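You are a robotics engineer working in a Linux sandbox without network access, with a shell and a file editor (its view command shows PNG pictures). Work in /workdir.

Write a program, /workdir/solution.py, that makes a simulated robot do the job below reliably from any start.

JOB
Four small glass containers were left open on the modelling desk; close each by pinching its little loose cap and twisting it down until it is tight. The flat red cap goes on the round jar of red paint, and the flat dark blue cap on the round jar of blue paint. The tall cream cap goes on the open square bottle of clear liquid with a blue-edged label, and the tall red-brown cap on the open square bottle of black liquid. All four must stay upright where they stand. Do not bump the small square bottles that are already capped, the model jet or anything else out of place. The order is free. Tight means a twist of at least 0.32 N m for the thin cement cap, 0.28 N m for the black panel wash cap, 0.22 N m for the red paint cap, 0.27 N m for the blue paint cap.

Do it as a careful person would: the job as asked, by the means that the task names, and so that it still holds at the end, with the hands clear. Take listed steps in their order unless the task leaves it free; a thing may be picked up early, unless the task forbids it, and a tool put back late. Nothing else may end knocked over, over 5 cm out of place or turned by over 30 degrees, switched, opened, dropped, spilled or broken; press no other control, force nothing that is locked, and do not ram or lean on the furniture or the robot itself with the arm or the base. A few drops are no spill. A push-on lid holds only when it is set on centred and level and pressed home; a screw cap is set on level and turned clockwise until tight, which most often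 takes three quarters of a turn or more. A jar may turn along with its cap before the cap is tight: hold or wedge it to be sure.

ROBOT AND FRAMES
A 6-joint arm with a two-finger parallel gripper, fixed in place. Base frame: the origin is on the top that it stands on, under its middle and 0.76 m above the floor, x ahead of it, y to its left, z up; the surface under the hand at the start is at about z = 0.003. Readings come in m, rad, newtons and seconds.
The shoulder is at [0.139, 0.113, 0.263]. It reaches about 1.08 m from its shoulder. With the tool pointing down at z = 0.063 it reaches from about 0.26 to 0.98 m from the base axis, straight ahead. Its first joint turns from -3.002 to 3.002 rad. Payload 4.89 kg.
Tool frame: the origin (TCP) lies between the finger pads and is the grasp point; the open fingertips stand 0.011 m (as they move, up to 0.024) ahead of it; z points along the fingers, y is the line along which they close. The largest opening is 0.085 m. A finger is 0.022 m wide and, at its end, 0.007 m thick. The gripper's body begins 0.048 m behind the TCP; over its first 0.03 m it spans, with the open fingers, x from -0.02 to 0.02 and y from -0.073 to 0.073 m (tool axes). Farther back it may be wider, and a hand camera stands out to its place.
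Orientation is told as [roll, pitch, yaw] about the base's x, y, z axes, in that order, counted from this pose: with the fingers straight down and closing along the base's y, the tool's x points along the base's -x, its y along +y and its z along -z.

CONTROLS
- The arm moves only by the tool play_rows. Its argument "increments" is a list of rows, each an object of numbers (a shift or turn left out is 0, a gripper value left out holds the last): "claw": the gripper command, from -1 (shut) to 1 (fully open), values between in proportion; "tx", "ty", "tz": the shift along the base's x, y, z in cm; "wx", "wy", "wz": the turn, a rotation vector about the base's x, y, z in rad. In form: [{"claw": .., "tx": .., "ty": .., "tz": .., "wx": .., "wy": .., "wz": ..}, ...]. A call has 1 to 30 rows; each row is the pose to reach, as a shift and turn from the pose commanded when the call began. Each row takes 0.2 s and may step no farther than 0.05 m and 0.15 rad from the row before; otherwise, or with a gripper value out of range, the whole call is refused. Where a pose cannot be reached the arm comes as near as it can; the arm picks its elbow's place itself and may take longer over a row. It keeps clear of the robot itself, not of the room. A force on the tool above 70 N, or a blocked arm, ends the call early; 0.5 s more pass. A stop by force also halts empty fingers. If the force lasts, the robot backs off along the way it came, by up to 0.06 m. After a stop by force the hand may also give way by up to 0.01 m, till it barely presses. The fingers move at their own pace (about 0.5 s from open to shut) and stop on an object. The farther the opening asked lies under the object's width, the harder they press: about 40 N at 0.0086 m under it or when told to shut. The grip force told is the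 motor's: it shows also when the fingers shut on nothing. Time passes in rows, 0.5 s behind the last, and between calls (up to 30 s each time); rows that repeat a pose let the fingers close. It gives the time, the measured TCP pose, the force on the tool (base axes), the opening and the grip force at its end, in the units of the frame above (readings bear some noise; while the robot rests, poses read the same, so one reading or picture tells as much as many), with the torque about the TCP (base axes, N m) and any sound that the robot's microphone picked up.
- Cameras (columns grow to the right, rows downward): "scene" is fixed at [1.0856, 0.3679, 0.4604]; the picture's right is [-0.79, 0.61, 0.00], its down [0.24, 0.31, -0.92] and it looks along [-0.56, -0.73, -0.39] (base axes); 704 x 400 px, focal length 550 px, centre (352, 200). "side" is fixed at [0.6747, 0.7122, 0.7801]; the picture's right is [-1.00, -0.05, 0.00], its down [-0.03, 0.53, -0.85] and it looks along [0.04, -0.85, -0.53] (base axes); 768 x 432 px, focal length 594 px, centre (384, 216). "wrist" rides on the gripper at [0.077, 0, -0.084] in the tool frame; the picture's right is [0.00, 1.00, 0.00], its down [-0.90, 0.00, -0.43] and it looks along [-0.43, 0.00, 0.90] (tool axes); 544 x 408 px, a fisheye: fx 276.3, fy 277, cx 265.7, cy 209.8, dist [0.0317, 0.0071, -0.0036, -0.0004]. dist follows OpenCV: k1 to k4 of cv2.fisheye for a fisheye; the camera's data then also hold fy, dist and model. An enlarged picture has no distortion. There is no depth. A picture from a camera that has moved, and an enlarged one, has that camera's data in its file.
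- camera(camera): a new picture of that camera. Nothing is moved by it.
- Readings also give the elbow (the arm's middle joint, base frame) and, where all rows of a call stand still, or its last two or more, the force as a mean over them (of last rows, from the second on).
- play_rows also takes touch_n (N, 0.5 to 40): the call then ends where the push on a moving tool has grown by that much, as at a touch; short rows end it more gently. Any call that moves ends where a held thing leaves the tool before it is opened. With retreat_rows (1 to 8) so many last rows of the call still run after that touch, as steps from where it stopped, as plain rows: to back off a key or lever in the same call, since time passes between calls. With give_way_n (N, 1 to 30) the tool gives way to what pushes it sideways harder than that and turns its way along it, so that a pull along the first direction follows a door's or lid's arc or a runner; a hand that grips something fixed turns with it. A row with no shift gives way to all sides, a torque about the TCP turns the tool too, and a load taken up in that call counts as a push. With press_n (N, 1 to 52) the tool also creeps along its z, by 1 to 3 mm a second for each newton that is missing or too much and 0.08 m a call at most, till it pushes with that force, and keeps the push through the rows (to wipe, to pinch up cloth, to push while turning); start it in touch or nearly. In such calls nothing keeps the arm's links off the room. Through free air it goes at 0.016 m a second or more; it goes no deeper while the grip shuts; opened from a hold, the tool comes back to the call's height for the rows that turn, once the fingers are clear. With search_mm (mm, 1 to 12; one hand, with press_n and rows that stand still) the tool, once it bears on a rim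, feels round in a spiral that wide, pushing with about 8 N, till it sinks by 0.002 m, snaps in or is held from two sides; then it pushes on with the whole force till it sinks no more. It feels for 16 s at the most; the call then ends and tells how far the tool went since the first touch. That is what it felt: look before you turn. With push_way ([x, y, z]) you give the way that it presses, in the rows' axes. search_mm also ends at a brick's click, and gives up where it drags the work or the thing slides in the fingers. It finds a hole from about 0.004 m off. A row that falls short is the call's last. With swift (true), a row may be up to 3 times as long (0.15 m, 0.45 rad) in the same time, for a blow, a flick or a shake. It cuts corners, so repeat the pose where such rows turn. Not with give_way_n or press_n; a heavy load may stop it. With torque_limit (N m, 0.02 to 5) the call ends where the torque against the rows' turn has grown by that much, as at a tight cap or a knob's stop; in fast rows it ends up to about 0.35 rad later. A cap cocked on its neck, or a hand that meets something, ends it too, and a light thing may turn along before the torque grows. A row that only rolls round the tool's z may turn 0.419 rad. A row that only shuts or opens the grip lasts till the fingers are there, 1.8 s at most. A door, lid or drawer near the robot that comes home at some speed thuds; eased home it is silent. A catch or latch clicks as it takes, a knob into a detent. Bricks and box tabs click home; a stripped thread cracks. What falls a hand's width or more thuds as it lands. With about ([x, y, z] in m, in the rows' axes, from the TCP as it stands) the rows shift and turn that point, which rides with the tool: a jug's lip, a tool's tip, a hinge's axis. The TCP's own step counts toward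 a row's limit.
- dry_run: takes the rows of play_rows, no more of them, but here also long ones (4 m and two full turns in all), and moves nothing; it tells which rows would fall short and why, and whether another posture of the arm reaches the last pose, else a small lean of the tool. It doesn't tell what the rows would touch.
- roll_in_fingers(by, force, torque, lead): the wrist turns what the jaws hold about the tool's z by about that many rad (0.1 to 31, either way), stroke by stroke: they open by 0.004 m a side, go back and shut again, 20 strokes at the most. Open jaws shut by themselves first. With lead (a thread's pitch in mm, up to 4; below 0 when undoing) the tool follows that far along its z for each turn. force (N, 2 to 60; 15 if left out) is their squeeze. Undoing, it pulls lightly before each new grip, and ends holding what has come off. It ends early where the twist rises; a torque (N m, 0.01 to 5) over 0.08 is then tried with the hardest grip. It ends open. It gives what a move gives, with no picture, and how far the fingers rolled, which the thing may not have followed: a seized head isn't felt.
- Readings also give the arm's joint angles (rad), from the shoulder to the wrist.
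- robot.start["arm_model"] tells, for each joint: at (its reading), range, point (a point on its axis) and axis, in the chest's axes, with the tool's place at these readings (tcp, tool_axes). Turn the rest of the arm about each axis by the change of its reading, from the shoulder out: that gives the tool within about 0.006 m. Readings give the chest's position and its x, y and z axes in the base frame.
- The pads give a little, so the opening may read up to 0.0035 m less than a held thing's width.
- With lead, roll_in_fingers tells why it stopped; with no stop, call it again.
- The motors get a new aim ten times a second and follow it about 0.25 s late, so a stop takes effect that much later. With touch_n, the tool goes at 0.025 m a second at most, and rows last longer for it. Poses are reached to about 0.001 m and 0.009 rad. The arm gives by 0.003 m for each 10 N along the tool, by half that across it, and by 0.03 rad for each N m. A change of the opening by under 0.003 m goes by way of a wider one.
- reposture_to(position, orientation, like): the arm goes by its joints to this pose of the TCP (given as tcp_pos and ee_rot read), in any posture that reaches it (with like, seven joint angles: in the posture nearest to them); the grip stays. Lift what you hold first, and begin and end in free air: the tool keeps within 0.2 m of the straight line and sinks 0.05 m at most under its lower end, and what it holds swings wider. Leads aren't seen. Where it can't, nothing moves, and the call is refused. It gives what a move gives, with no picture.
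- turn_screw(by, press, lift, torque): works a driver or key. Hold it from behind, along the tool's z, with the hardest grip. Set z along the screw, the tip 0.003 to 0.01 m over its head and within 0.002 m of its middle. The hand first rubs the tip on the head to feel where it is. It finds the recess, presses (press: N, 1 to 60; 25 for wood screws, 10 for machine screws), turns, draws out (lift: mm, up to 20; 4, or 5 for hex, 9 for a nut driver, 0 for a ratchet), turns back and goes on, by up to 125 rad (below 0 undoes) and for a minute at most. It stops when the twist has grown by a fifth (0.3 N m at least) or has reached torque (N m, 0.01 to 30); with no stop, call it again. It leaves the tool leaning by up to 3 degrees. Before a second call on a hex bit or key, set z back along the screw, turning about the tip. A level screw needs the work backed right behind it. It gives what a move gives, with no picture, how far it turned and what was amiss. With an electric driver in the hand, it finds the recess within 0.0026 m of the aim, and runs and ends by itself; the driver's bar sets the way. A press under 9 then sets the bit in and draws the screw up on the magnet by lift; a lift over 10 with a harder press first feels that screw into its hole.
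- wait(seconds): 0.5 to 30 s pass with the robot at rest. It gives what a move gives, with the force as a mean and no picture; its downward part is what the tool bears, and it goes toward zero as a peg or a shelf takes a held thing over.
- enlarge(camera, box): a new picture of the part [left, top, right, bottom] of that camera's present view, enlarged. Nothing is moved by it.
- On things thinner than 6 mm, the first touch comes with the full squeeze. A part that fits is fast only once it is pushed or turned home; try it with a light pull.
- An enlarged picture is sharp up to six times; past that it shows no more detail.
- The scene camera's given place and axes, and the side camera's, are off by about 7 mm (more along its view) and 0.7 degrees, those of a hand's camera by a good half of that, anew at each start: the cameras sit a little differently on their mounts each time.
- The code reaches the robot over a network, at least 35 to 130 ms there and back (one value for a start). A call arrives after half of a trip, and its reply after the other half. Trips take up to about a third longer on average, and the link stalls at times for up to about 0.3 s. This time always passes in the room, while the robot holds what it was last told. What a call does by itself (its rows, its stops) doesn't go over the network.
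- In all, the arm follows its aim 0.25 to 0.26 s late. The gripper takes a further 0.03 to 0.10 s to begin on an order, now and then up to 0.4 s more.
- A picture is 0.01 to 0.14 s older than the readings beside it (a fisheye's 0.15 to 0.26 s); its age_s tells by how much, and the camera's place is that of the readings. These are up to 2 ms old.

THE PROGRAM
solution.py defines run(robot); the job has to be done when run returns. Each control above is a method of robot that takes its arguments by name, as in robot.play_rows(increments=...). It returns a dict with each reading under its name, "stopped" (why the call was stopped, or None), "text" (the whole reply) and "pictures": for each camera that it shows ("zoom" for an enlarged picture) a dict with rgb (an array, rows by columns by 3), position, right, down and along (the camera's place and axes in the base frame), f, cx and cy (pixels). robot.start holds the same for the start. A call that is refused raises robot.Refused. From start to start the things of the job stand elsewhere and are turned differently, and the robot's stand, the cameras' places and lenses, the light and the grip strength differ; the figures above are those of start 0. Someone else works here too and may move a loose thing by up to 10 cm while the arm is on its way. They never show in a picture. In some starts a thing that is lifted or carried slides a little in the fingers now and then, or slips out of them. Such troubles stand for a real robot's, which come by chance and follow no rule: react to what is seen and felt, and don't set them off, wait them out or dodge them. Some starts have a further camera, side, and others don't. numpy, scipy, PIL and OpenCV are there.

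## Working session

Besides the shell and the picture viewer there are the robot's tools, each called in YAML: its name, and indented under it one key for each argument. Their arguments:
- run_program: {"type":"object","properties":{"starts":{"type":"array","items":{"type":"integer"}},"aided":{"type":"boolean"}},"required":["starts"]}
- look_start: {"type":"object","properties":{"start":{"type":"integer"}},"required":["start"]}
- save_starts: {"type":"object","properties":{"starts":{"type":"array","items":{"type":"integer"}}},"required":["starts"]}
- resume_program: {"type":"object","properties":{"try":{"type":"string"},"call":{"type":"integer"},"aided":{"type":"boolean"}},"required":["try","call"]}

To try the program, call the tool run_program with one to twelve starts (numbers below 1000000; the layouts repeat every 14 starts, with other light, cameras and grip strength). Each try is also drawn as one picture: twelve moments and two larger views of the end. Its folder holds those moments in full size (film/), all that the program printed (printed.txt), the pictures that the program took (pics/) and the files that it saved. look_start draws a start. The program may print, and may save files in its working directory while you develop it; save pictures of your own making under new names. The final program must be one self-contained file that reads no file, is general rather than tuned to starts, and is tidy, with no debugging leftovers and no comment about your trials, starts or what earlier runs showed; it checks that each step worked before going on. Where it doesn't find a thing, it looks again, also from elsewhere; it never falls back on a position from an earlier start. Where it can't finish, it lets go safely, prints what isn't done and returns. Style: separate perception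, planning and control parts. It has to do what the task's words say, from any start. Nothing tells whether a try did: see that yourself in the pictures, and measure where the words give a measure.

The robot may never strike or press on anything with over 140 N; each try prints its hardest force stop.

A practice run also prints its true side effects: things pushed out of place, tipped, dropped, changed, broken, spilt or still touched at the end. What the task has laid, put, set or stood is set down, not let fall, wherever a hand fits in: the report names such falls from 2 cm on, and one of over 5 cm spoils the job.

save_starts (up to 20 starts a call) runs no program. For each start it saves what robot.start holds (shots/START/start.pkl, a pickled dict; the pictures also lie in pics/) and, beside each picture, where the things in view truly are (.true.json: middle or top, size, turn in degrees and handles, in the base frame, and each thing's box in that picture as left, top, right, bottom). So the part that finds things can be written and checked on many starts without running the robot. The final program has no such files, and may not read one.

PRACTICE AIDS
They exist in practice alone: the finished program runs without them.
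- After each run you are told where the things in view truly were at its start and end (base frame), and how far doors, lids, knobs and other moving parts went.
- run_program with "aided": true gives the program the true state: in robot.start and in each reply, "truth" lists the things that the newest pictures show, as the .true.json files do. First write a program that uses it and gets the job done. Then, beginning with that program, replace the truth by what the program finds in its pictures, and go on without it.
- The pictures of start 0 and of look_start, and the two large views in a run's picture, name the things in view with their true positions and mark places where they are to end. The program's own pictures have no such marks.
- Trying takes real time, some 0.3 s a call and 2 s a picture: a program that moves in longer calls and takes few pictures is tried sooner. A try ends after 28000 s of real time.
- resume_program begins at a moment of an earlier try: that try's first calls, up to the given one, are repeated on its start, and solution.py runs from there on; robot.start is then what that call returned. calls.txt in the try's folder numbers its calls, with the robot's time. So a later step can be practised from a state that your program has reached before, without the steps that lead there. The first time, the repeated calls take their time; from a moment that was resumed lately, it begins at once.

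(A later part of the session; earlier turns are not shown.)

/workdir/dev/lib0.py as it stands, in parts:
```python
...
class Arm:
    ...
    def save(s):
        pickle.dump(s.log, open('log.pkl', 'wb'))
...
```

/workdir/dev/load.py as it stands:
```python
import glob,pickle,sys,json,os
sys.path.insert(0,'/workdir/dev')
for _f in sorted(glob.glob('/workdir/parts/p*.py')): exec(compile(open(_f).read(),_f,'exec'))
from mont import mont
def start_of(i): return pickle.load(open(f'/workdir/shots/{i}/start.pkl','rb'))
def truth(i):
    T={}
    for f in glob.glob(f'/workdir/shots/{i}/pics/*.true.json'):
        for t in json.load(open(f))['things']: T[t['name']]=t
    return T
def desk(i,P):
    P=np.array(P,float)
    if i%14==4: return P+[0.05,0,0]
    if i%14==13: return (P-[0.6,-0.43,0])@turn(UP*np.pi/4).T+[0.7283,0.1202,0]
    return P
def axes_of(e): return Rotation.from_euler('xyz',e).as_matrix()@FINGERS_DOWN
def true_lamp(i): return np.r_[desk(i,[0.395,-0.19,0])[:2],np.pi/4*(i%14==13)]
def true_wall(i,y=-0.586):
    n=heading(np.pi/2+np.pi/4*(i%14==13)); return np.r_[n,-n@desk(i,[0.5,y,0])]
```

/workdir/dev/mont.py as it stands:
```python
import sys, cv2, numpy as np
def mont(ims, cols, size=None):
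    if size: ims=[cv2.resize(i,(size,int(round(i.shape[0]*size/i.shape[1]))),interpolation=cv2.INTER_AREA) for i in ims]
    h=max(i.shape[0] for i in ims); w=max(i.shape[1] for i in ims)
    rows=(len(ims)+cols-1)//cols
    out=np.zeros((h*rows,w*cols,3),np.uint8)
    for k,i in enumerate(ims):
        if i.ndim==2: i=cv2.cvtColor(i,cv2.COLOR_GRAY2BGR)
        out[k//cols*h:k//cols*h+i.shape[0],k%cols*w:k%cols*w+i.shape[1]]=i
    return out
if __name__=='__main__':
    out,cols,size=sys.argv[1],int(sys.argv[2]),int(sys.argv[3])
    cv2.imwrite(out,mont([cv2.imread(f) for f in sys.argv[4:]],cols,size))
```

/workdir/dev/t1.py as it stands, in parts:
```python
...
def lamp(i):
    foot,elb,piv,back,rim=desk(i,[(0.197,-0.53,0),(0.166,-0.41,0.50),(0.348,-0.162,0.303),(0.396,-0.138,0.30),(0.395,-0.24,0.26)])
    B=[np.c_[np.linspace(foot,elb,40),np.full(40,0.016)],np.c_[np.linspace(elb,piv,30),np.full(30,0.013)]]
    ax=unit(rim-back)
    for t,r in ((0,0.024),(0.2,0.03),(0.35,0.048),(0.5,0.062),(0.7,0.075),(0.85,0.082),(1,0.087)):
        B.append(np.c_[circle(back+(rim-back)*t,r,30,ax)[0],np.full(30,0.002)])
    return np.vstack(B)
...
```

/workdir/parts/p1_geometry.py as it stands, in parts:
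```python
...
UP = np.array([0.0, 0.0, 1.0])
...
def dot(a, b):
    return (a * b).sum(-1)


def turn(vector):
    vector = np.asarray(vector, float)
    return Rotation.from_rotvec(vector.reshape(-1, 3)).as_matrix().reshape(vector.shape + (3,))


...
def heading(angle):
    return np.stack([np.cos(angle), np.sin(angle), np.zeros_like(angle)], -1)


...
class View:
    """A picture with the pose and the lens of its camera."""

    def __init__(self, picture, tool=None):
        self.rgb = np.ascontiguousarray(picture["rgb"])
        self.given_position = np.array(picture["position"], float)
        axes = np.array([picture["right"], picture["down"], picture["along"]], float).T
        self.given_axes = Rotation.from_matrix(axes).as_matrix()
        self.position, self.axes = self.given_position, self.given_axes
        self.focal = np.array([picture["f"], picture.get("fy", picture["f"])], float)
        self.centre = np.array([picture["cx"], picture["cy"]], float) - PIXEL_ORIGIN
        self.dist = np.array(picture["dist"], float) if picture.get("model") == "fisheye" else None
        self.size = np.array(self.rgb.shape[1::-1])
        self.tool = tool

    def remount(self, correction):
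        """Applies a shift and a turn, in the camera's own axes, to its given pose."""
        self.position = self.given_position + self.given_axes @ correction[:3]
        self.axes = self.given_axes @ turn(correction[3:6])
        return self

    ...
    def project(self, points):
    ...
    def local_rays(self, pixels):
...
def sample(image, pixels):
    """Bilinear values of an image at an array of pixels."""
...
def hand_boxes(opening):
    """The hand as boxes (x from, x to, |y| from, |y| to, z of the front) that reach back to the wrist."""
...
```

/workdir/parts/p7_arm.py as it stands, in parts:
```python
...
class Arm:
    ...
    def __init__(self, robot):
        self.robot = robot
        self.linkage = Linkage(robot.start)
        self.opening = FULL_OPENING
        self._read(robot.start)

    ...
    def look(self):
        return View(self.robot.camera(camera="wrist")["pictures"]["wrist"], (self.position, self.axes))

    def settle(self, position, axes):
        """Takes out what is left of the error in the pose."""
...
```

run_program:
  starts: [7,8,9,10,11,12,13]
  aided: true

```text
start 7: the program ran to its end; ended at 266 s after 119 calls; force stops 0; side effects: none; picture: runs/019_start7/film.png
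truly, at the start (base frame, m): black panel wash middle [0.734, -0.383, 0.028], turned -16.0 degrees; thin cement middle [0.638, -0.358, 0.028], turned 170.0 degrees; red paint jar middle [0.533, -0.39, 0.024], turned -147.0 degrees; blue paint jar middle [0.89, -0.33, 0.024], turned 180.0 degrees; grey panel wash middle [0.6, -0.43, 0.028], turned -150.0 degrees; desk lamp shade middle [0.395, -0.19, 0.283], turned to 0.0 degrees (shut 0.0, open 45.0); starboard tailplane middle [0.589, -0.296, 0.061], turned to 0.0 degrees (shut 0.0, open 16.0); port tailplane middle [0.519, -0.177, 0.061], turned to 0.0 degrees (shut 0.0, open 16.0); grey panel wash cap middle [0.6, -0.43, 0.056], turned -150.0 degrees; starboard wing middle [0.69, -0.298, 0.072], turned 18.0 degrees; pipette middle [0.449, -0.443, 0.031], turned 107.0 degrees; model jet middle [0.686, -0.159, 0.075], turned -150.0 degrees; pipette middle [0.444, -0.444, 0.039], turned 135.0 degrees; pipette middle [0.445, -0.45, 0.027], turned -93.0 degrees; port wing middle [0.567, -0.087, 0.072], turned -138.0 degrees; pipette middle [0.442, -0.469, 0.036], turned -92.0 degrees
truly, at the end (base frame, m): black panel wash middle [0.734, -0.383, 0.028], turned -16.0 degrees; thin cement middle [0.638, -0.358, 0.028], turned 170.0 degrees; red paint jar middle [0.533, -0.39, 0.024], turned -147.0 degrees; blue paint jar middle [0.89, -0.33, 0.024], turned 180.0 degrees; grey panel wash middle [0.6, -0.43, 0.028], turned -150.0 degrees; model jet middle [0.686, -0.159, 0.075], turned -150.0 degrees; port wing middle [0.567, -0.087, 0.072], turned -138.0 degrees; missile pylon middle [0.72, -0.105, 0.031], turned -136.0 degrees; port wheel middle [0.613, -0.144, 0.035], turned -150.0 degrees; turntable plate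 middle [0.697, -0.162, 0.02], turned to -0.0 degrees (shut 0.0, open 360.0); paint turntable middle [0.697, -0.162, 0.009], turned -180.0 degrees; cockpit canopy middle [0.64, -0.044, 0.012], turned 172.0 degrees; work mat middle [0.679, -0.148, 0.004], turned 180.0 degrees; starboard wing middle [0.69, -0.298, 0.072], turned 18.0 degrees; red paint cap middle [0.8, -0.04, 0.012], turned 180.0 degrees; port tailplane middle [0.519, -0.177, 0.061], turned to 0.0 degrees (shut 0.0, open 16.0)
truly, parts that move: desk lamp shade turns from 0 (shut) to 45 (open) degrees: 0 at the start, 0 to 0 on the way, 0 at the end; starboard tailplane turns from 0 (shut) to 16 (open) degrees: 0 at the start, 0 to 0 on the way, 0 at the end; port tailplane turns from 0 (shut) to 16 (open) degrees: 0 at the start, 0 to 0 on the way, 0 at the end; turntable plate turns from 0 (shut) to 360 (open) degrees: -0 at the start, -0 to -0 on the way, -0 at the end; port wing spar turns from 48 (shut) to 0 (open) degrees: 0 at the start, 0 to 0 on the way, 0 at the end; airbrush trigger slides from 0 (shut) to 3 (open) mm: -0 at the start, -0 to -0 on the way, -0 at the end; starboard wing spar turns from 48 (shut) to 0 (open) degrees: 0 at the start, 0 to 0 on the way, 0 at the end

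start 8: the program ran to its end; ended at 254 s after 119 calls; force stops 0; side effects: none; picture: runs/019_start8/film.png
truly, at the start (base frame, m): black panel wash middle [0.767, -0.473, 0.028], turned -133.0 degrees; thin cement middle [0.823, -0.369, 0.028], turned -147.0 degrees; red paint jar middle [0.701, -0.411, 0.024], turned -46.0 degrees; blue paint jar middle [0.89, -0.33, 0.024], turned 180.0 degrees; grey panel wash middle [0.6, -0.43, 0.028], turned -150.0 degrees; masking marker middle [0.343, -0.073, 0.009], turned -180.0 degrees; port wing middle [0.567, -0.087, 0.072], turned -138.0 degrees; desk lamp shade middle [0.395, -0.19, 0.283], turned to 0.0 degrees (shut 0.0, open 45.0); lid middle [0.293, -0.092, 0.009], turned 179.0 degrees; cockpit canopy middle [0.64, -0.044, 0.012], turned 172.0 degrees; port tailplane middle [0.519, -0.177, 0.061], turned to 0.0 degrees (shut 0.0, open 16.0); port wheel middle [0.613, -0.144, 0.035], turned -150.0 degrees
truly, at the end (base frame, m): black panel wash middle [0.767, -0.473, 0.028], turned -133.0 degrees; thin cement middle [0.823, -0.369, 0.028], turned -147.0 degrees; red paint jar middle [0.701, -0.411, 0.024], turned -46.0 degrees; blue paint jar middle [0.89, -0.33, 0.024], turned 180.0 degrees; grey panel wash middle [0.6, -0.43, 0.028], turned -150.0 degrees; model jet middle [0.686, -0.159, 0.075], turned -150.0 degrees; port wing middle [0.567, -0.087, 0.072], turned -138.0 degrees; missile pylon middle [0.72, -0.105, 0.031], turned -136.0 degrees; port wheel middle [0.613, -0.144, 0.035], turned -150.0 degrees; turntable plate middle [0.697, -0.162, 0.02], turned to -0.0 degrees (shut 0.0, open 360.0); paint turntable middle [0.697, -0.162, 0.009], turned -180.0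 degrees; cockpit canopy middle [0.64, -0.044, 0.012], turned 172.0 degrees; work mat middle [0.679, -0.148, 0.004], turned 180.0 degrees; starboard wing middle [0.69, -0.298, 0.072], turned 18.0 degrees; red paint cap middle [0.8, -0.04, 0.012], turned 180.0 degrees; port tailplane middle [0.519, -0.177, 0.061], turned to 0.0 degrees (shut 0.0, open 16.0)
truly, parts that move: desk lamp shade turns from 0 (shut) to 45 (open) degrees: 0 at the start, 0 to 0 on the way, 0 at the end; port tailplane turns from 0 (shut) to 16 (open) degrees: 0 at the start, 0 to 0 on the way, 0 at the end; starboard tailplane turns from 0 (shut) to 16 (open) degrees: 0 at the start, 0 to 0 on the way, 0 at the end; turntable plate turns from 0 (shut) to 360 (open) degrees: -0 at the start, -0 to -0 on the way, -0 at the end; port wing spar turns from 48 (shut) to 0 (open) degrees: 0 at the start, 0 to 0 on the way, 0 at the end; airbrush trigger slides from 0 (shut) to 3 (open) mm: -0 at the start, -0 to -0 on the way, -0 at the end; starboard wing spar turns from 48 (shut) to 0 (open) degrees: 0 at the start, 0 to 0 on the way, 0 at the end

start 9: the program ran to its end; ended at 255 s after 119 calls; force stops 0; side effects: none; picture: runs/019_start9/film.png
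truly, at the start (base frame, m): black panel wash middle [0.622, -0.363, 0.028], turned 76.0 degrees; thin cement middle [0.817, -0.407, 0.028], turned -103.0 degrees; red paint jar middle [0.664, -0.475, 0.024], turned 88.0 degrees; blue paint jar middle [0.756, -0.41, 0.024], turned -146.0 degrees; grey panel wash middle [0.6, -0.43, 0.028], turned -150.0 degrees; desk lamp shade middle [0.395, -0.19, 0.283], turned to 0.0 degrees (shut 0.0, open 45.0); port wing middle [0.567, -0.087, 0.072], turned -138.0 degrees; port tailplane middle [0.519, -0.177, 0.061], turned to 0.0 degrees (shut 0.0, open 16.0); model jet middle [0.686, -0.159, 0.075], turned -150.0 degrees; port wheel middle [0.613, -0.144, 0.035], turned -150.0 degrees; starboard tailplane middle [0.589, -0.296, 0.061], turned to 0.0 degrees (shut 0.0, open 16.0); missile pylon middle [0.72, -0.105, 0.031], turned -136.0 degrees; starboard wing middle [0.69, -0.298, 0.072], turned 18.0 degrees; cockpit canopy middle [0.64, -0.044, 0.012], turned 172.0 degrees; turntable plate middle [0.697, -0.162, 0.02], turned to -0.0 degrees (shut 0.0, open 360.0); work mat middle [0.679, -0.148, 0.004], turned 180.0 degrees
truly, at the end (base frame, m): black panel wash middle [0.622, -0.363, 0.028], turned 76.0 degrees; thin cement middle [0.817, -0.407, 0.028], turned -103.0 degrees; red paint jar middle [0.664, -0.475, 0.024], turned 88.0 degrees; blue paint jar middle [0.756, -0.41, 0.024], turned -146.0 degrees; grey panel wash middle [0.6, -0.43, 0.028], turned -150.0 degrees; model jet middle [0.686, -0.159, 0.075], turned -150.0 degrees; port wing middle [0.567, -0.087, 0.072], turned -138.0 degrees; missile pylon middle [0.72, -0.105, 0.031], turned -136.0 degrees; port wheel middle [0.613, -0.144, 0.035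], turned -150.0 degrees; turntable plate middle [0.697, -0.162, 0.02], turned to -0.0 degrees (shut 0.0, open 360.0); paint turntable middle [0.697, -0.162, 0.009], turned -180.0 degrees; work mat middle [0.679, -0.148, 0.004], turned 180.0 degrees; cockpit canopy middle [0.64, -0.044, 0.012], turned 172.0 degrees; starboard wing middle [0.69, -0.298, 0.072], turned 18.0 degrees; red paint cap middle [0.8, -0.04, 0.012], turned 180.0 degrees; port tailplane middle [0.519, -0.177, 0.061], turned to 0.0 degrees (shut 0.0, open 16.0)
truly, parts that move: desk lamp shade turns from 0 (shut) to 45 (open) degrees: 0 at the start, 0 to 0 on the way, 0 at the end; port tailplane turns from 0 (shut) to 16 (open) degrees: 0 at the start, 0 to 0 on the way, 0 at the end; starboard tailplane turns from 0 (shut) to 16 (open) degrees: 0 at the start, 0 to 0 on the way, 0 at the end; turntable plate turns from 0 (shut) to 360 (open) degrees: -0 at the start, -0 to -0 on the way, -0 at the end; port wing spar turns from 48 (shut) to 0 (open) degrees: 0 at the start, 0 to 0 on the way, 0 at the end; airbrush trigger slides from 0 (shut) to 3 (open) mm: -0 at the start, -0 to -0 on the way, -0 at the end; starboard wing spar turns from 48 (shut) to 0 (open) degrees: 0 at the start, 0 to 0 on the way, 0 at the end

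start 10: the program ran to its end; ended at 251 s after 119 calls; force stops 0; side effects: none; picture: runs/019_start10/film.png
truly, at the start (base frame, m): black panel wash middle [0.792, -0.352, 0.028], turned -20.0 degrees; thin cement middle [0.78, -0.475, 0.028], turned 166.0 degrees; red paint jar middle [0.698, -0.412, 0.024], turned -85.0 degrees; blue paint jar middle [0.874, -0.366, 0.024], turned 173.0 degrees; grey panel wash middle [0.6, -0.43, 0.028], turned -150.0 degrees; port wing middle [0.567, -0.087, 0.072], turned -138.0 degrees; cockpit canopy middle [0.64, -0.045, 0.012], turned 172.0 degrees; desk lamp shade middle [0.395, -0.19, 0.283], turned to 0.0 degrees (shut 0.0, open 45.0); port tailplane middle [0.519, -0.177, 0.061], turned to 0.0 degrees (shut 0.0, open 16.0); port wheel middle [0.613, -0.144, 0.035], turned -150.0 degrees; masking marker middle [0.343, -0.073, 0.009], turned -180.0 degrees; model jet middle [0.686, -0.16, 0.075], turned -150.0 degrees; missile pylon middle [0.72, -0.105, 0.031], turned -136.0 degrees; work mat middle [0.679, -0.148, 0.004], turned 180.0 degrees; turntable plate middle [0.697, -0.162, 0.02], turned to -0.0 degrees (shut 0.0, open 360.0); red paint cap middle [0.8, -0.04, 0.012], turned 180.0 degrees
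truly, at the end (base frame, m): black panel wash middle [0.792, -0.352, 0.028], turned -20.0 degrees; thin cement middle [0.78, -0.475, 0.028], turned 166.0 degrees; red paint jar middle [0.698, -0.412, 0.024], turned -85.0 degrees; blue paint jar middle [0.874, -0.366, 0.024], turned 173.0 degrees; grey panel wash middle [0.6, -0.43, 0.028], turned -150.0 degrees; model jet middle [0.686, -0.16, 0.075], turned -150.0 degrees; port wing middle [0.567, -0.087, 0.072], turned -138.0 degrees; missile pylon middle [0.72, -0.105, 0.031], turned -136.0 degrees; port wheel middle [0.613, -0.144, 0.035], turned -150.0 degrees; turntable plate middle [0.697, -0.162, 0.02], turned to -0.0 degrees (shut 0.0, open 360.0); paint turntable middle [0.697, -0.162, 0.009], turned 180.0 degrees; cockpit canopy middle [0.64, -0.045, 0.012], turned 172.0 degrees; work mat middle [0.679, -0.148, 0.004], turned 180.0 degrees; starboard wing middle [0.69, -0.299, 0.072], turned 18.0 degrees; red paint cap middle [0.8, -0.04, 0.012], turned 180.0 degrees; port tailplane middle [0.519, -0.177, 0.061], turned to 0.0 degrees (shut 0.0, open 16.0)
truly, parts that move: desk lamp shade turns from 0 (shut) to 45 (open) degrees: 0 at the start, 0 to 0 on the way, 0 at the end; port tailplane turns from 0 (shut) to 16 (open) degrees: 0 at the start, 0 to 0 on the way, 0 at the end; turntable plate turns from 0 (shut) to 360 (open) degrees: -0 at the start, -0 to -0 on the way, -0 at the end; starboard tailplane turns from 0 (shut) to 16 (open) degrees: 0 at the start, 0 to 0 on the way, 0 at the end; port wing spar turns from 48 (shut) to 0 (open) degrees: 0 at the start, 0 to 0 on the way, 0 at the end; airbrush trigger slides from 0 (shut) to 3 (open) mm: -0 at the start, -0 to -0 on the way, -0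 at the end; starboard wing spar turns from 48 (shut) to 0 (open) degrees: 0 at the start, 0 to 0 on the way, 0 at the end

start 11: the program ran to its end; ended at 250 s after 119 calls; force stops 0; side effects: none; picture: runs/019_start11/film.png
truly, at the start (base frame, m): black panel wash middle [0.792, -0.356, 0.028], turned -176.0 degrees; thin cement middle [0.659, -0.44, 0.028], turned -3.0 degrees; red paint jar middle [0.615, -0.368, 0.024], turned -30.0 degrees; blue paint jar middle [0.89, -0.33, 0.024], turned 180.0 degrees; grey panel wash middle [0.6, -0.43, 0.028], turned -150.0 degrees; desk lamp shade middle [0.395, -0.19, 0.283], turned to 0.0 degrees (shut 0.0, open 45.0); port wing middle [0.567, -0.087, 0.072], turned -138.0 degrees; masking marker middle [0.343, -0.073, 0.009], turned -180.0 degrees; port tailplane middle [0.519, -0.177, 0.061], turned to 0.0 degrees (shut 0.0, open 16.0); lid middle [0.293, -0.093, 0.009], turned 179.0 degrees; cockpit canopy middle [0.64, -0.045, 0.012], turned 172.0 degrees; port wheel middle [0.613, -0.144, 0.035], turned -150.0 degrees; model jet middle [0.686, -0.16, 0.075], turned -150.0 degrees; sanding block middle [0.315, -0.225, 0.011], turned -90.0 degrees; missile pylon middle [0.72, -0.105, 0.031], turned -136.0 degrees; work mat middle [0.679, -0.148, 0.004], turned 180.0 degrees
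truly, at the end (base frame, m): black panel wash middle [0.792, -0.356, 0.028], turned -176.0 degrees; thin cement middle [0.659, -0.44, 0.028], turned -3.0 degrees; red paint jar middle [0.615, -0.368, 0.024], turned -30.0 degrees; blue paint jar middle [0.89, -0.33, 0.024], turned 180.0 degrees; grey panel wash middle [0.6, -0.43, 0.028], turned -150.0 degrees; model jet middle [0.686, -0.16, 0.075], turned -150.0 degrees; port wing middle [0.567, -0.087, 0.072], turned -138.0 degrees; missile pylon middle [0.72, -0.105, 0.031], turned -136.0 degrees; port wheel middle [0.613, -0.144, 0.035], turned -150.0 degrees; turntable plate middle [0.697, -0.162, 0.02], turned to -0.0 degrees (shut 0.0, open 360.0); paint turntable middle [0.697, -0.162, 0.009], turned 180.0 degrees; cockpit canopy middle [0.64, -0.045, 0.012], turned 172.0 degrees; work mat middle [0.679, -0.148, 0.004], turned 180.0 degrees; starboard wing middle [0.69, -0.299, 0.072], turned 18.0 degrees; red paint cap middle [0.8, -0.04, 0.012], turned 180.0 degrees; port tailplane middle [0.519, -0.177, 0.061], turned to 0.0 degrees (shut 0.0, open 16.0)
truly, parts that move: desk lamp shade turns from 0 (shut) to 45 (open) degrees: 0 at the start, 0 to 0 on the way, 0 at the end; port tailplane turns from 0 (shut) to 16 (open) degrees: 0 at the start, 0 to 0 on the way, 0 at the end; starboard tailplane turns from 0 (shut) to 16 (open) degrees: 0 at the start, 0 to 0 on the way, 0 at the end; turntable plate turns from 0 (shut) to 360 (open) degrees: -0 at the start, -0 to -0 on the way, -0 at the end; port wing spar turns from 48 (shut) to 0 (open) degrees: 0 at the start, 0 to 0 on the way, 0 at the end; airbrush trigger slides from 0 (shut) to 3 (open) mm: -0 at the start, -0 to -0 on the way, -0 at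 the end; starboard wing spar turns from 48 (shut) to 0 (open) degrees: 0 at the start, 0 to 0 on the way, 0 at the end

start 12: the program ran to its end; ended at 247 s after 119 calls; force stops 0; side effects: none; picture: runs/019_start12/film.png
truly, at the start (base frame, m): black panel wash middle [0.774, -0.375, 0.028], turned 13.0 degrees; thin cement middle [0.628, -0.357, 0.028], turned 154.0 degrees; red paint jar middle [0.748, -0.455, 0.024], turned 73.0 degrees; blue paint jar middle [0.89, -0.33, 0.024], turned 180.0 degrees; grey panel wash middle [0.6, -0.43, 0.028], turned -150.0 degrees; port wing middle [0.567, -0.087, 0.072], turned -138.0 degrees; cockpit canopy middle [0.64, -0.045, 0.012], turned 172.0 degrees; missile pylon middle [0.72, -0.105, 0.031], turned -136.0 degrees; port wheel middle [0.613, -0.144, 0.035], turned -150.0 degrees; desk lamp shade middle [0.395, -0.19, 0.283], turned to 0.0 degrees (shut 0.0, open 45.0); model jet middle [0.686, -0.16, 0.075], turned -150.0 degrees; red paint cap middle [0.8, -0.04, 0.012], turned 180.0 degrees; port tailplane middle [0.519, -0.177, 0.061], turned to 0.0 degrees (shut 0.0, open 16.0); work mat middle [0.679, -0.148, 0.004], turned 180.0 degrees; turntable plate middle [0.697, -0.162, 0.02], turned to -0.0 degrees (shut 0.0, open 360.0); paint turntable middle [0.697, -0.162, 0.009], turned 180.0 degrees
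truly, at the end (base frame, m): black panel wash middle [0.774, -0.375, 0.028], turned 13.0 degrees; thin cement middle [0.628, -0.357, 0.028], turned 154.0 degrees; red paint jar middle [0.748, -0.455, 0.024], turned 73.0 degrees; blue paint jar middle [0.89, -0.33, 0.024], turned 180.0 degrees; grey panel wash middle [0.6, -0.43, 0.028], turned -150.0 degrees; model jet middle [0.686, -0.16, 0.075], turned -150.0 degrees; port wing middle [0.567, -0.087, 0.072], turned -138.0 degrees; missile pylon middle [0.72, -0.105, 0.031], turned -136.0 degrees; port wheel middle [0.613, -0.144, 0.035], turned -150.0 degrees; turntable plate middle [0.697, -0.162, 0.02], turned to -0.0 degrees (shut 0.0, open 360.0); paint turntable middle [0.697, -0.162, 0.009], turned 180.0 degrees; cockpit canopy middle [0.64, -0.045, 0.012], turned 172.0 degrees; work mat middle [0.679, -0.148, 0.004], turned 180.0 degrees; starboard wing middle [0.69, -0.299, 0.072], turned 18.0 degrees; red paint cap middle [0.8, -0.04, 0.012], turned 180.0 degrees; port tailplane middle [0.519, -0.177, 0.061], turned to 0.0 degrees (shut 0.0, open 16.0)
truly, parts that move: desk lamp shade turns from 0 (shut) to 45 (open) degrees: 0 at the start, 0 to 0 on the way, 0 at the end; port tailplane turns from 0 (shut) to 16 (open) degrees: 0 at the start, 0 to 0 on the way, 0 at the end; turntable plate turns from 0 (shut) to 360 (open) degrees: -0 at the start, -0 to -0 on the way, -0 at the end; starboard tailplane turns from 0 (shut) to 16 (open) degrees: 0 at the start, 0 to 0 on the way, 0 at the end; port wing spar turns from 48 (shut) to 0 (open) degrees: 0 at the start, 0 to 0 on the way, 0 at the end; airbrush trigger slides from 0 (shut) to 3 (open) mm: -0 at the start, -0 to -0 on the way, -0 at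 the end; starboard wing spar turns from 48 (shut) to 0 (open) degrees: 0 at the start, 0 to 0 on the way, 0 at the end

start 13: the program ran to its end; ended at 251 s after 120 calls; force stops 0; side effects: none; picture: runs/019_start13/film.png
truly, at the start (base frame, m): black panel wash middle [0.8, 0.261, 0.028], turned -167.0 degrees; thin cement middle [0.842, 0.203, 0.028], turned -175.0 degrees; red paint jar middle [0.658, 0.091, 0.024], turned -23.0 degrees; blue paint jar middle [0.863, 0.396, 0.024], turned -135.0 degrees; grey panel wash middle [0.728, 0.12, 0.028], turned -105.0 degrees; desk lamp shade middle [0.413, 0.145, 0.283], turned to 0.0 degrees (shut 0.0, open 45.0); desk lamp arm middle [0.429, -0.14, 0.309], turned to 0.0 degrees (shut 0.0, open 75.0); sponge middle [0.286, -0.004, 0.019]; lid middle [0.273, 0.142, 0.009], turned -136.0 degrees; masking marker middle [0.294, 0.191, 0.009], turned -135.0 degrees; sanding block middle [0.382, 0.064, 0.011], turned -45.0 degrees
truly, at the end (base frame, m): black panel wash middle [0.8, 0.261, 0.028], turned -167.0 degrees; thin cement middle [0.842, 0.203, 0.028], turned -175.0 degrees; red paint jar middle [0.658, 0.091, 0.024], turned -23.0 degrees; blue paint jar middle [0.863, 0.396, 0.024], turned -135.0 degrees; grey panel wash middle [0.728, 0.12, 0.028], turned -105.0 degrees; model jet middle [0.598, 0.372, 0.075], turned -105.0 degrees; port wing middle [0.462, 0.339, 0.072], turned -93.0 degrees; missile pylon middle [0.583, 0.435, 0.031], turned -91.0 degrees; port wheel middle [0.535, 0.332, 0.035], turned -105.0 degrees; turntable plate middle [0.607, 0.378, 0.02], turned to -0.0 degrees (shut 0.0, open 360.0); paint turntable middle [0.607, 0.378, 0.009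], turned -135.0 degrees; cockpit canopy middle [0.484, 0.421, 0.012], turned -143.0 degrees; work mat middle [0.585, 0.375, 0.004], turned -135.0 degrees; starboard wing middle [0.699, 0.277, 0.072], turned 63.0 degrees; red paint cap middle [0.594, 0.537, 0.012], turned -135.0 degrees; port tailplane middle [0.492, 0.242, 0.061], turned to 0.0 degrees (shut 0.0, open 16.0)
truly, parts that move: desk lamp shade turns from 0 (shut) to 45 (open) degrees: 0 at the start, 0 to 0 on the way, 0 at the end; desk lamp arm turns from 0 (shut) to 75 (open) degrees: 0 at the start, 0 to 0 on the way, 0 at the end; port tailplane turns from 0 (shut) to 16 (open) degrees: 0 at the start, 0 to 0 on the way, 0 at the end; starboard tailplane turns from 0 (shut) to 16 (open) degrees: 0 at the start, 0 to 0 on the way, 0 at the end; turntable plate turns from 0 (shut) to 360 (open) degrees: -0 at the start, -0 to -0 on the way, -0 at the end; port wing spar turns from 48 (shut) to 0 (open) degrees: 0 at the start, 0 to 0 on the way, 0 at the end; airbrush trigger slides from 0 (shut) to 3 (open) mm: -0 at the start, -0 to -0 on the way, -0 at the end; starboard wing spar turns from 48 (shut) to 0 (open) degrees: 0 at the start, 0 to 0 on the way, 0 at the end
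```

```bash
cd /workdir && mkdir -p data && for d in runs/018_start* runs/019_start*; do n=${d##*start}; cp $d/data.pkl data/$n.pkl; done; ls -la data
```

```text
total 587624
drwxr-xr-x  2 agent agent     4096 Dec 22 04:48 .
drwxr-xr-x 10 agent agent     4096 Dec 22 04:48 ..
-rw-r--r--  1 agent agent 42979558 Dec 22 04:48 0.pkl
-rw-r--r--  1 agent agent 42978979 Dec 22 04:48 1.pkl
-rw-r--r--  1 agent agent 42979231 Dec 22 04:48 10.pkl
-rw-r--r--  1 agent agent 42978074 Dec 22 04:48 11.pkl
-rw-r--r--  1 agent agent 42978875 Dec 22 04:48 12.pkl
-rw-r--r--  1 agent agent 42977419 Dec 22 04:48 13.pkl
-rw-r--r--  1 agent agent 42979277 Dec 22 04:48 2.pkl
-rw-r--r--  1 agent agent 42979602 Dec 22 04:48 3.pkl
-rw-r--r--  1 agent agent 42978666 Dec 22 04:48 4.pkl
-rw-r--r--  1 agent agent 42977599 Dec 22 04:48 5.pkl
-rw-r--r--  1 agent agent 42978684 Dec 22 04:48 6.pkl
-rw-r--r--  1 agent agent 42978080 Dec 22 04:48 7.pkl
-rw-r--r--  1 agent agent 42978452 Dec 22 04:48 8.pkl
-rw-r--r--  1 agent agent 42978760 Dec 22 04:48 9.pkl
```

```bash
cd /workdir && python - <<'E'
s=open('parts/p1_geometry.py').read()
s=s.replace('''    def __init__(self, picture, tool=None):
''','''    def __init__(self, picture, hand=None):
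''').replace('''        self.tool = tool

''','''        self.clear = np.ones(self.rgb.shape[:2], bool) if hand is None else ~self._hidden_by(*hand)

    def _hidden_by(self, position, axes, opening):
        """The pixels that show the hand, what is between its fingers, or the rim of the lens."""
        pixels = self.pixels()
        rays, lens = self.rays(pixels) @ axes, (self.position - position) @ axes
        hidden = np.linalg.norm(pixels - self.centre, axis=-1) > (np.inf if self.dist is None else 1.08 * self.focal[0])
        for _, x, _, y, z in hand_boxes(opening):
            if 0 < x < lens[0]:
                points = lens + rays * (x + 0.002 - lens[0]) / np.minimum(rays[..., :1], -1e-6)
                hidden |= (abs(points[..., 1]) < y + 0.003) & (points[..., 2] < z + 0.004)
        return hidden

    def pixels(self):
        return np.stack(np.meshgrid(*map(np.arange, self.size)), -1)

''')
open('parts/p1_geometry.py','w').write(s)
s=open('parts/p7_arm.py').read()
s=s.replace("(self.position, self.axes))\n\n    def settle","(self.position, self.axes, self.opening))\n\n    def settle")
open('parts/p7_arm.py','w').write(s)
E
cat > parts/p3_stereo.py <<'E'


# ======================================================================================
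# Perception of depth: the mount of the hand's camera and the shape of the clutter
# ======================================================================================


def grey(view):
    return cv2.cvtColor(view.rgb, cv2.COLOR_RGB2GRAY)


def ray_gaps(starts_a, rays_a, starts_b, rays_b):
    """By what angle two rays miss each other, and where they come closest."""
    base, normal = starts_b - starts_a, np.cross(rays_a, rays_b)
    square = np.maximum(dot(normal, normal), 1e-9)
    far_a, far_b = dot(np.cross(base, rays_b), normal) / square, dot(np.cross(base, rays_a), normal) / square
    miss = dot(base, normal) / np.sqrt(square) / np.hypot(far_a, far_b)
    return miss, starts_a + far_a[..., None] * rays_a, np.minimum(far_a, far_b)


def matched_features(views):
    """Pairs of views and of rays, in each camera's own axes, that show the same spot."""
    sift, features = cv2.SIFT_create(900, contrastThreshold=0.02), []
    for view in views:
        clear = cv2.erode(view.clear.astype(np.uint8), np.ones((9, 9)))
        spots, marks = sift.detectAndCompute(cv2.resize(grey(view), None, fx=2, fy=2, interpolation=cv2.INTER_CUBIC),
                                             cv2.resize(clear, None, fx=2, fy=2))
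        sharp = [k for k, spot in enumerate(spots) if spot.size < 24]
        pixels = (np.array([spots[k].pt for k in sharp]).reshape(-1, 2) - 0.75) / 2
        features.append((view.local_rays(pixels), marks[sharp] if sharp else None))
    pairs = []
    for a, b in itertools.combinations(range(len(views)), 2):
        (rays_a, marks_a), (rays_b, marks_b) = features[a], features[b]
        if min(len(rays_a), len(rays_b)) < 10 or not 0.04 < np.linalg.norm(views[a].position - views[b].position) < 0.4:
            continue
        found = [(best.queryIdx, best.trainIdx) for best, second in cv2.BFMatcher().knnMatch(marks_a, marks_b, k=2)
                 if best.distance < 0.72 * second.distance]
        first, other = np.array(found, int).reshape(-1, 2).T
        miss, points, far = ray_gaps(views[a].position, rays_a[first] @ views[a].axes.T,
                                     views[b].position, rays_b[other] @ views[b].axes.T)
        good = (abs(miss) < 0.06) & (far > 0.1) & (points[:, 2] > -0.08) & (points[:, 2] < 0.2)
        pairs += [(a, b, *rays_a[i], *rays_b[j]) for i, j in zip(first[good], other[good])]
    return np.array(pairs).reshape(-1, 8)


def find_mount(views):
    """The correction to the given pose of the hand's camera that makes the rays of matched features meet."""
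    pairs = matched_features(views)
    positions = np.array([view.given_position for view in views])
    axes = np.array([view.given_axes for view in views])

    def misses(correction):
        starts, turned = positions + axes @ correction[:3], axes @ turn(correction[3:])
        a, b = pairs[:, :2].T.astype(int)
        return ray_gaps(starts[a], (turned[a] @ pairs[:, 2:5, None])[..., 0],
                        starts[b], (turned[b] @ pairs[:, 5:8, None])[..., 0])[0]

    correction = np.zeros(6)
    for scale in (0.01, 0.003, 0.001):
        correction = least_squares(lambda guess: np.r_[misses(guess), 0.05 * guess], correction,
                                   loss="cauchy", f_scale=scale).x
    return correction, int((abs(misses(correction)) < 0.002).sum())
E
cat >> dev/load.py <<'E'
_cache={}
def data(i):
    log,T=pickle.load(open(f'/workdir/data/{i}.pkl','rb'))
    V={}
    for e in log[1:]: V.setdefault(e[0],[]).append(View(e[1],(*e[2],e[3])))
    f=f'/workdir/data/mount{i}.npy'
    if os.path.exists(f):
        for vs in V.values():
            for v in vs: v.remount(np.load(f))
    return log[0][1],V,T
def grid_of(ims,cols,f,w=None):
    ims=[np.dstack([i]*3) if i.ndim==2 else i for i in ims]
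    if w: ims=[cv2.resize(i,(w,int(w*ims[0].shape[0]/ims[0].shape[1])),interpolation=cv2.INTER_AREA) for i in ims]
    while len(ims)%cols: ims.append(ims[0]*0)
    cv2.imwrite(f,np.vstack([np.hstack(ims[i:i+cols]) for i in range(0,len(ims),cols)])[...,::-1])
E
cat > dev/t4.py <<'E'
from load import *
import time
np.set_printoptions(precision=2,suppress=True,linewidth=200)
for i in range(14):
    f=f'data/mount{i}.npy'
    if os.path.exists(f): os.remove(f)
    st,V,T=data(i); t=time.time()
    c,n=find_mount(V['survey']); t=time.time()-t
    c2,n2=find_mount(V['survey'][::2]+V['survey'][1::4])
    print(i,c*1000,n,'| sub',(c2-c)*1000,n2,round(t,1))
    np.save(f,c)
    if i==5: grid_of([v.rgb*(0.5+0.5*v.clear[...,None]) for v in V['survey'][:2]]+[cv2.resize(v.rgb*(0.5+0.5*v.clear[...,None]),(544,408)) for v in V['zoom thin cement'][:1]],3,'tmp/a.png')
E
python dev/t4.py
```

```text
0 [-2.29  2.02 -0.8  -4.63 -1.41  0.39] 1357 | sub [-0.09 -0.36 -0.   -1.03  0.04  0.5 ] 695 2.6
1 [-1.46 -0.94 -4.98  2.85 -2.81 -0.81] 773 | sub [ 0.04 -0.2   0.1  -0.4  -0.25  0.32] 369 2.2
2 [ 1.56  2.34  5.15 -5.33 -5.9  -0.36] 1027 | sub [-0.16 -0.32  0.16 -1.    0.24 -0.2 ] 469 2.3
3 [-0.47  2.37 -3.16  7.62  0.11 -3.08] 637 | sub [-0.65 -0.29 -0.25 -0.84  0.51  1.56] 274 2.7
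4 [-2.65  2.86  1.48 -1.62  1.38  7.46] 735 | sub [-0.34 -0.48  0.07 -1.28  0.61  0.66] 352 2.6
5 [ 2.28  2.56  1.4  -6.28 -1.64 -4.02] 1189 | sub [-0.11 -0.49  0.4  -0.95  0.26  0.57] 604 2.3
6 [-0.37  3.69  5.42 -3.92 -8.84 12.  ] 603 | sub [-0.22 -0.17 -0.3  -0.58  0.48  0.81] 294 2.3
7 [-2.18  2.17 -0.41  3.63 -1.44 -9.04] 1078 | sub [-0.3  -0.13  0.22 -0.25  0.72  0.38] 505 2.2
8 [ 0.01  0.85 -1.97 -5.85 -0.24  2.49] 1072 | sub [-0.17  0.06 -0.62 -0.47  0.42  0.32] 534 2.4
9 [-2.67  6.93  4.09  1.82 -4.01 -3.98] 938 | sub [ 0.   -0.33  0.08 -0.7  -0.76  0.19] 437 2.6
10 [ 6.22 -1.5  -3.6  -0.11  1.5  -4.57] 546 | sub [-0.53 -0.32 -0.02 -0.88  0.57  1.4 ] 250 2.8
11 [-0.21 -0.75 -0.63  0.91  0.28 -1.62] 983 | sub [ 0.01 -0.37  0.51 -0.18 -0.82  0.79] 486 2.8
12 [ 1.66 -2.06  1.78 -0.75 -6.72 -2.02] 706 | sub [-0.03 -0.67  0.8  -1.05 -0.12  0.99] 350 2.6
13 [-1.38  2.09 -2.58  9.39 -0.33 -1.95] 855 | sub [-0.11 -0.16  0.03 -0.75  0.17 -0.58] 420 2.4[ WARN:0@44.005] global loadsave.cpp:1063 imwrite_ Unsupported depth image for selected encoder is fallbacked to CV_8U.
```

View /workdir/tmp/a.png

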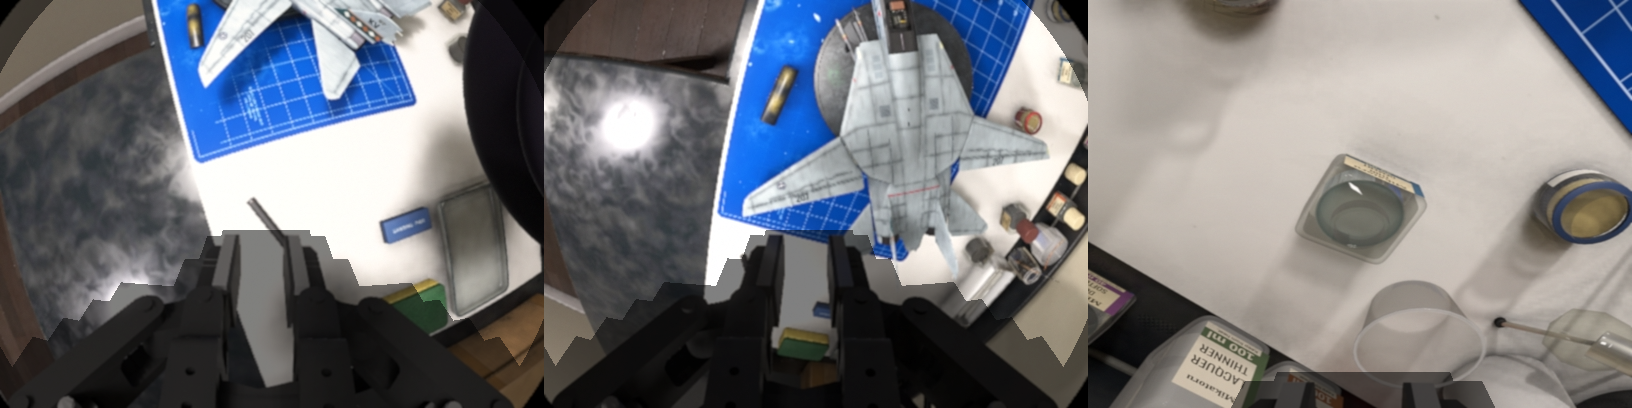

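```bash
cd /workdir && cat > dev/t5.py <<'E'
from load import *
np.set_printoptions(precision=2,suppress=True,linewidth=200)
names=['red paint cap','blue paint cap','black panel wash cap','thin cement cap','red paint jar','blue paint jar','thin cement','black panel wash']
zs=np.arange(0,0.06,0.0005); rs=np.arange(0.004,0.026,0.0002); ang=np.linspace(0,2*np.pi,90,endpoint=False)
acc={n:0 for n in names}
for i in (0,2,3,8,9,10,12):
    st,V,T=data(i)
    for n in names:
        c=np.array(T[n]['centre'])
        P=c*[1,1,0]+zs[:,None,None,None]*UP+rs[None,:,None,None]*heading(ang)[None,None]
        for v in V['zoom '+n]:
            im=np.log(cv2.GaussianBlur(v.rgb.astype(np.float32),(0,0),0.7)+20)
            g=np.linalg.norm(np.gradient(sample(im,v.project(P)),axis=1),axis=-1)
            acc[n]=acc[n]+(g/(g+0.05)).mean(2)
ims=[]
for n in names:
    a=acc[n]/28; im=cv2.applyColorMap((np.clip(a/a.max(),0,1)**2*255).astype(np.uint8),cv2.COLORMAP_INFERNO)[::-1,:,::-1]
    ims.append(cv2.resize(im,None,fx=4,fy=4,interpolation=cv2.INTER_NEAREST))
    pk=(a==ndimage.maximum_filter(a,(15,7)))&(a>0.6*a.max())
    print(n,[(float(round(zs[k]*1000,1)),float(round(rs[j]*1000,1)),float(round(a[k,j],2))) for k,j in zip(*np.nonzero(pk))])
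grid_of(ims,4,'tmp/a.png')
E
python dev/t5.py
```

```text
red paint cap [(18.0, 15.6, 0.75)]
blue paint cap [(18.0, 15.4, 0.6800000071525574)]
black panel wash cap [(8.5, 22.4, 0.41999998688697815), (32.0, 13.4, 0.6700000166893005), (52.5, 18.0, 0.4300000071525574), (59.5, 17.2, 0.4300000071525574)]
thin cement cap [(7.0, 15.0, 0.5299999713897705), (26.5, 13.6, 0.6700000166893005), (59.5, 11.2, 0.44999998807907104)]
red paint jar [(21.0, 15.0, 0.49000000953674316), (31.5, 15.6, 0.5799999833106995), (33.5, 12.2, 0.5400000214576721), (43.0, 13.0, 0.5099999904632568)]
blue paint jar [(17.5, 15.8, 0.5099999904632568), (23.5, 15.4, 0.5099999904632568), (32.0, 15.6, 0.5899999737739563), (33.0, 12.2, 0.5600000023841858), (44.5, 12.8, 0.47999998927116394)]
thin cement [(14.0, 20.2, 0.33000001311302185), (30.5, 16.6, 0.4699999988079071), (45.0, 16.8, 0.3700000047683716), (57.5, 11.4, 0.3100000023841858)]
black panel wash [(5.5, 16.2, 0.41999998688697815), (30.5, 16.8, 0.5799999833106995), (36.5, 9.6, 0.6200000047683716), (41.5, 8.6, 0.6200000047683716), (53.5, 9.4, 0.5199999809265137), (57.0, 10.8, 0.49000000953674316)]
```

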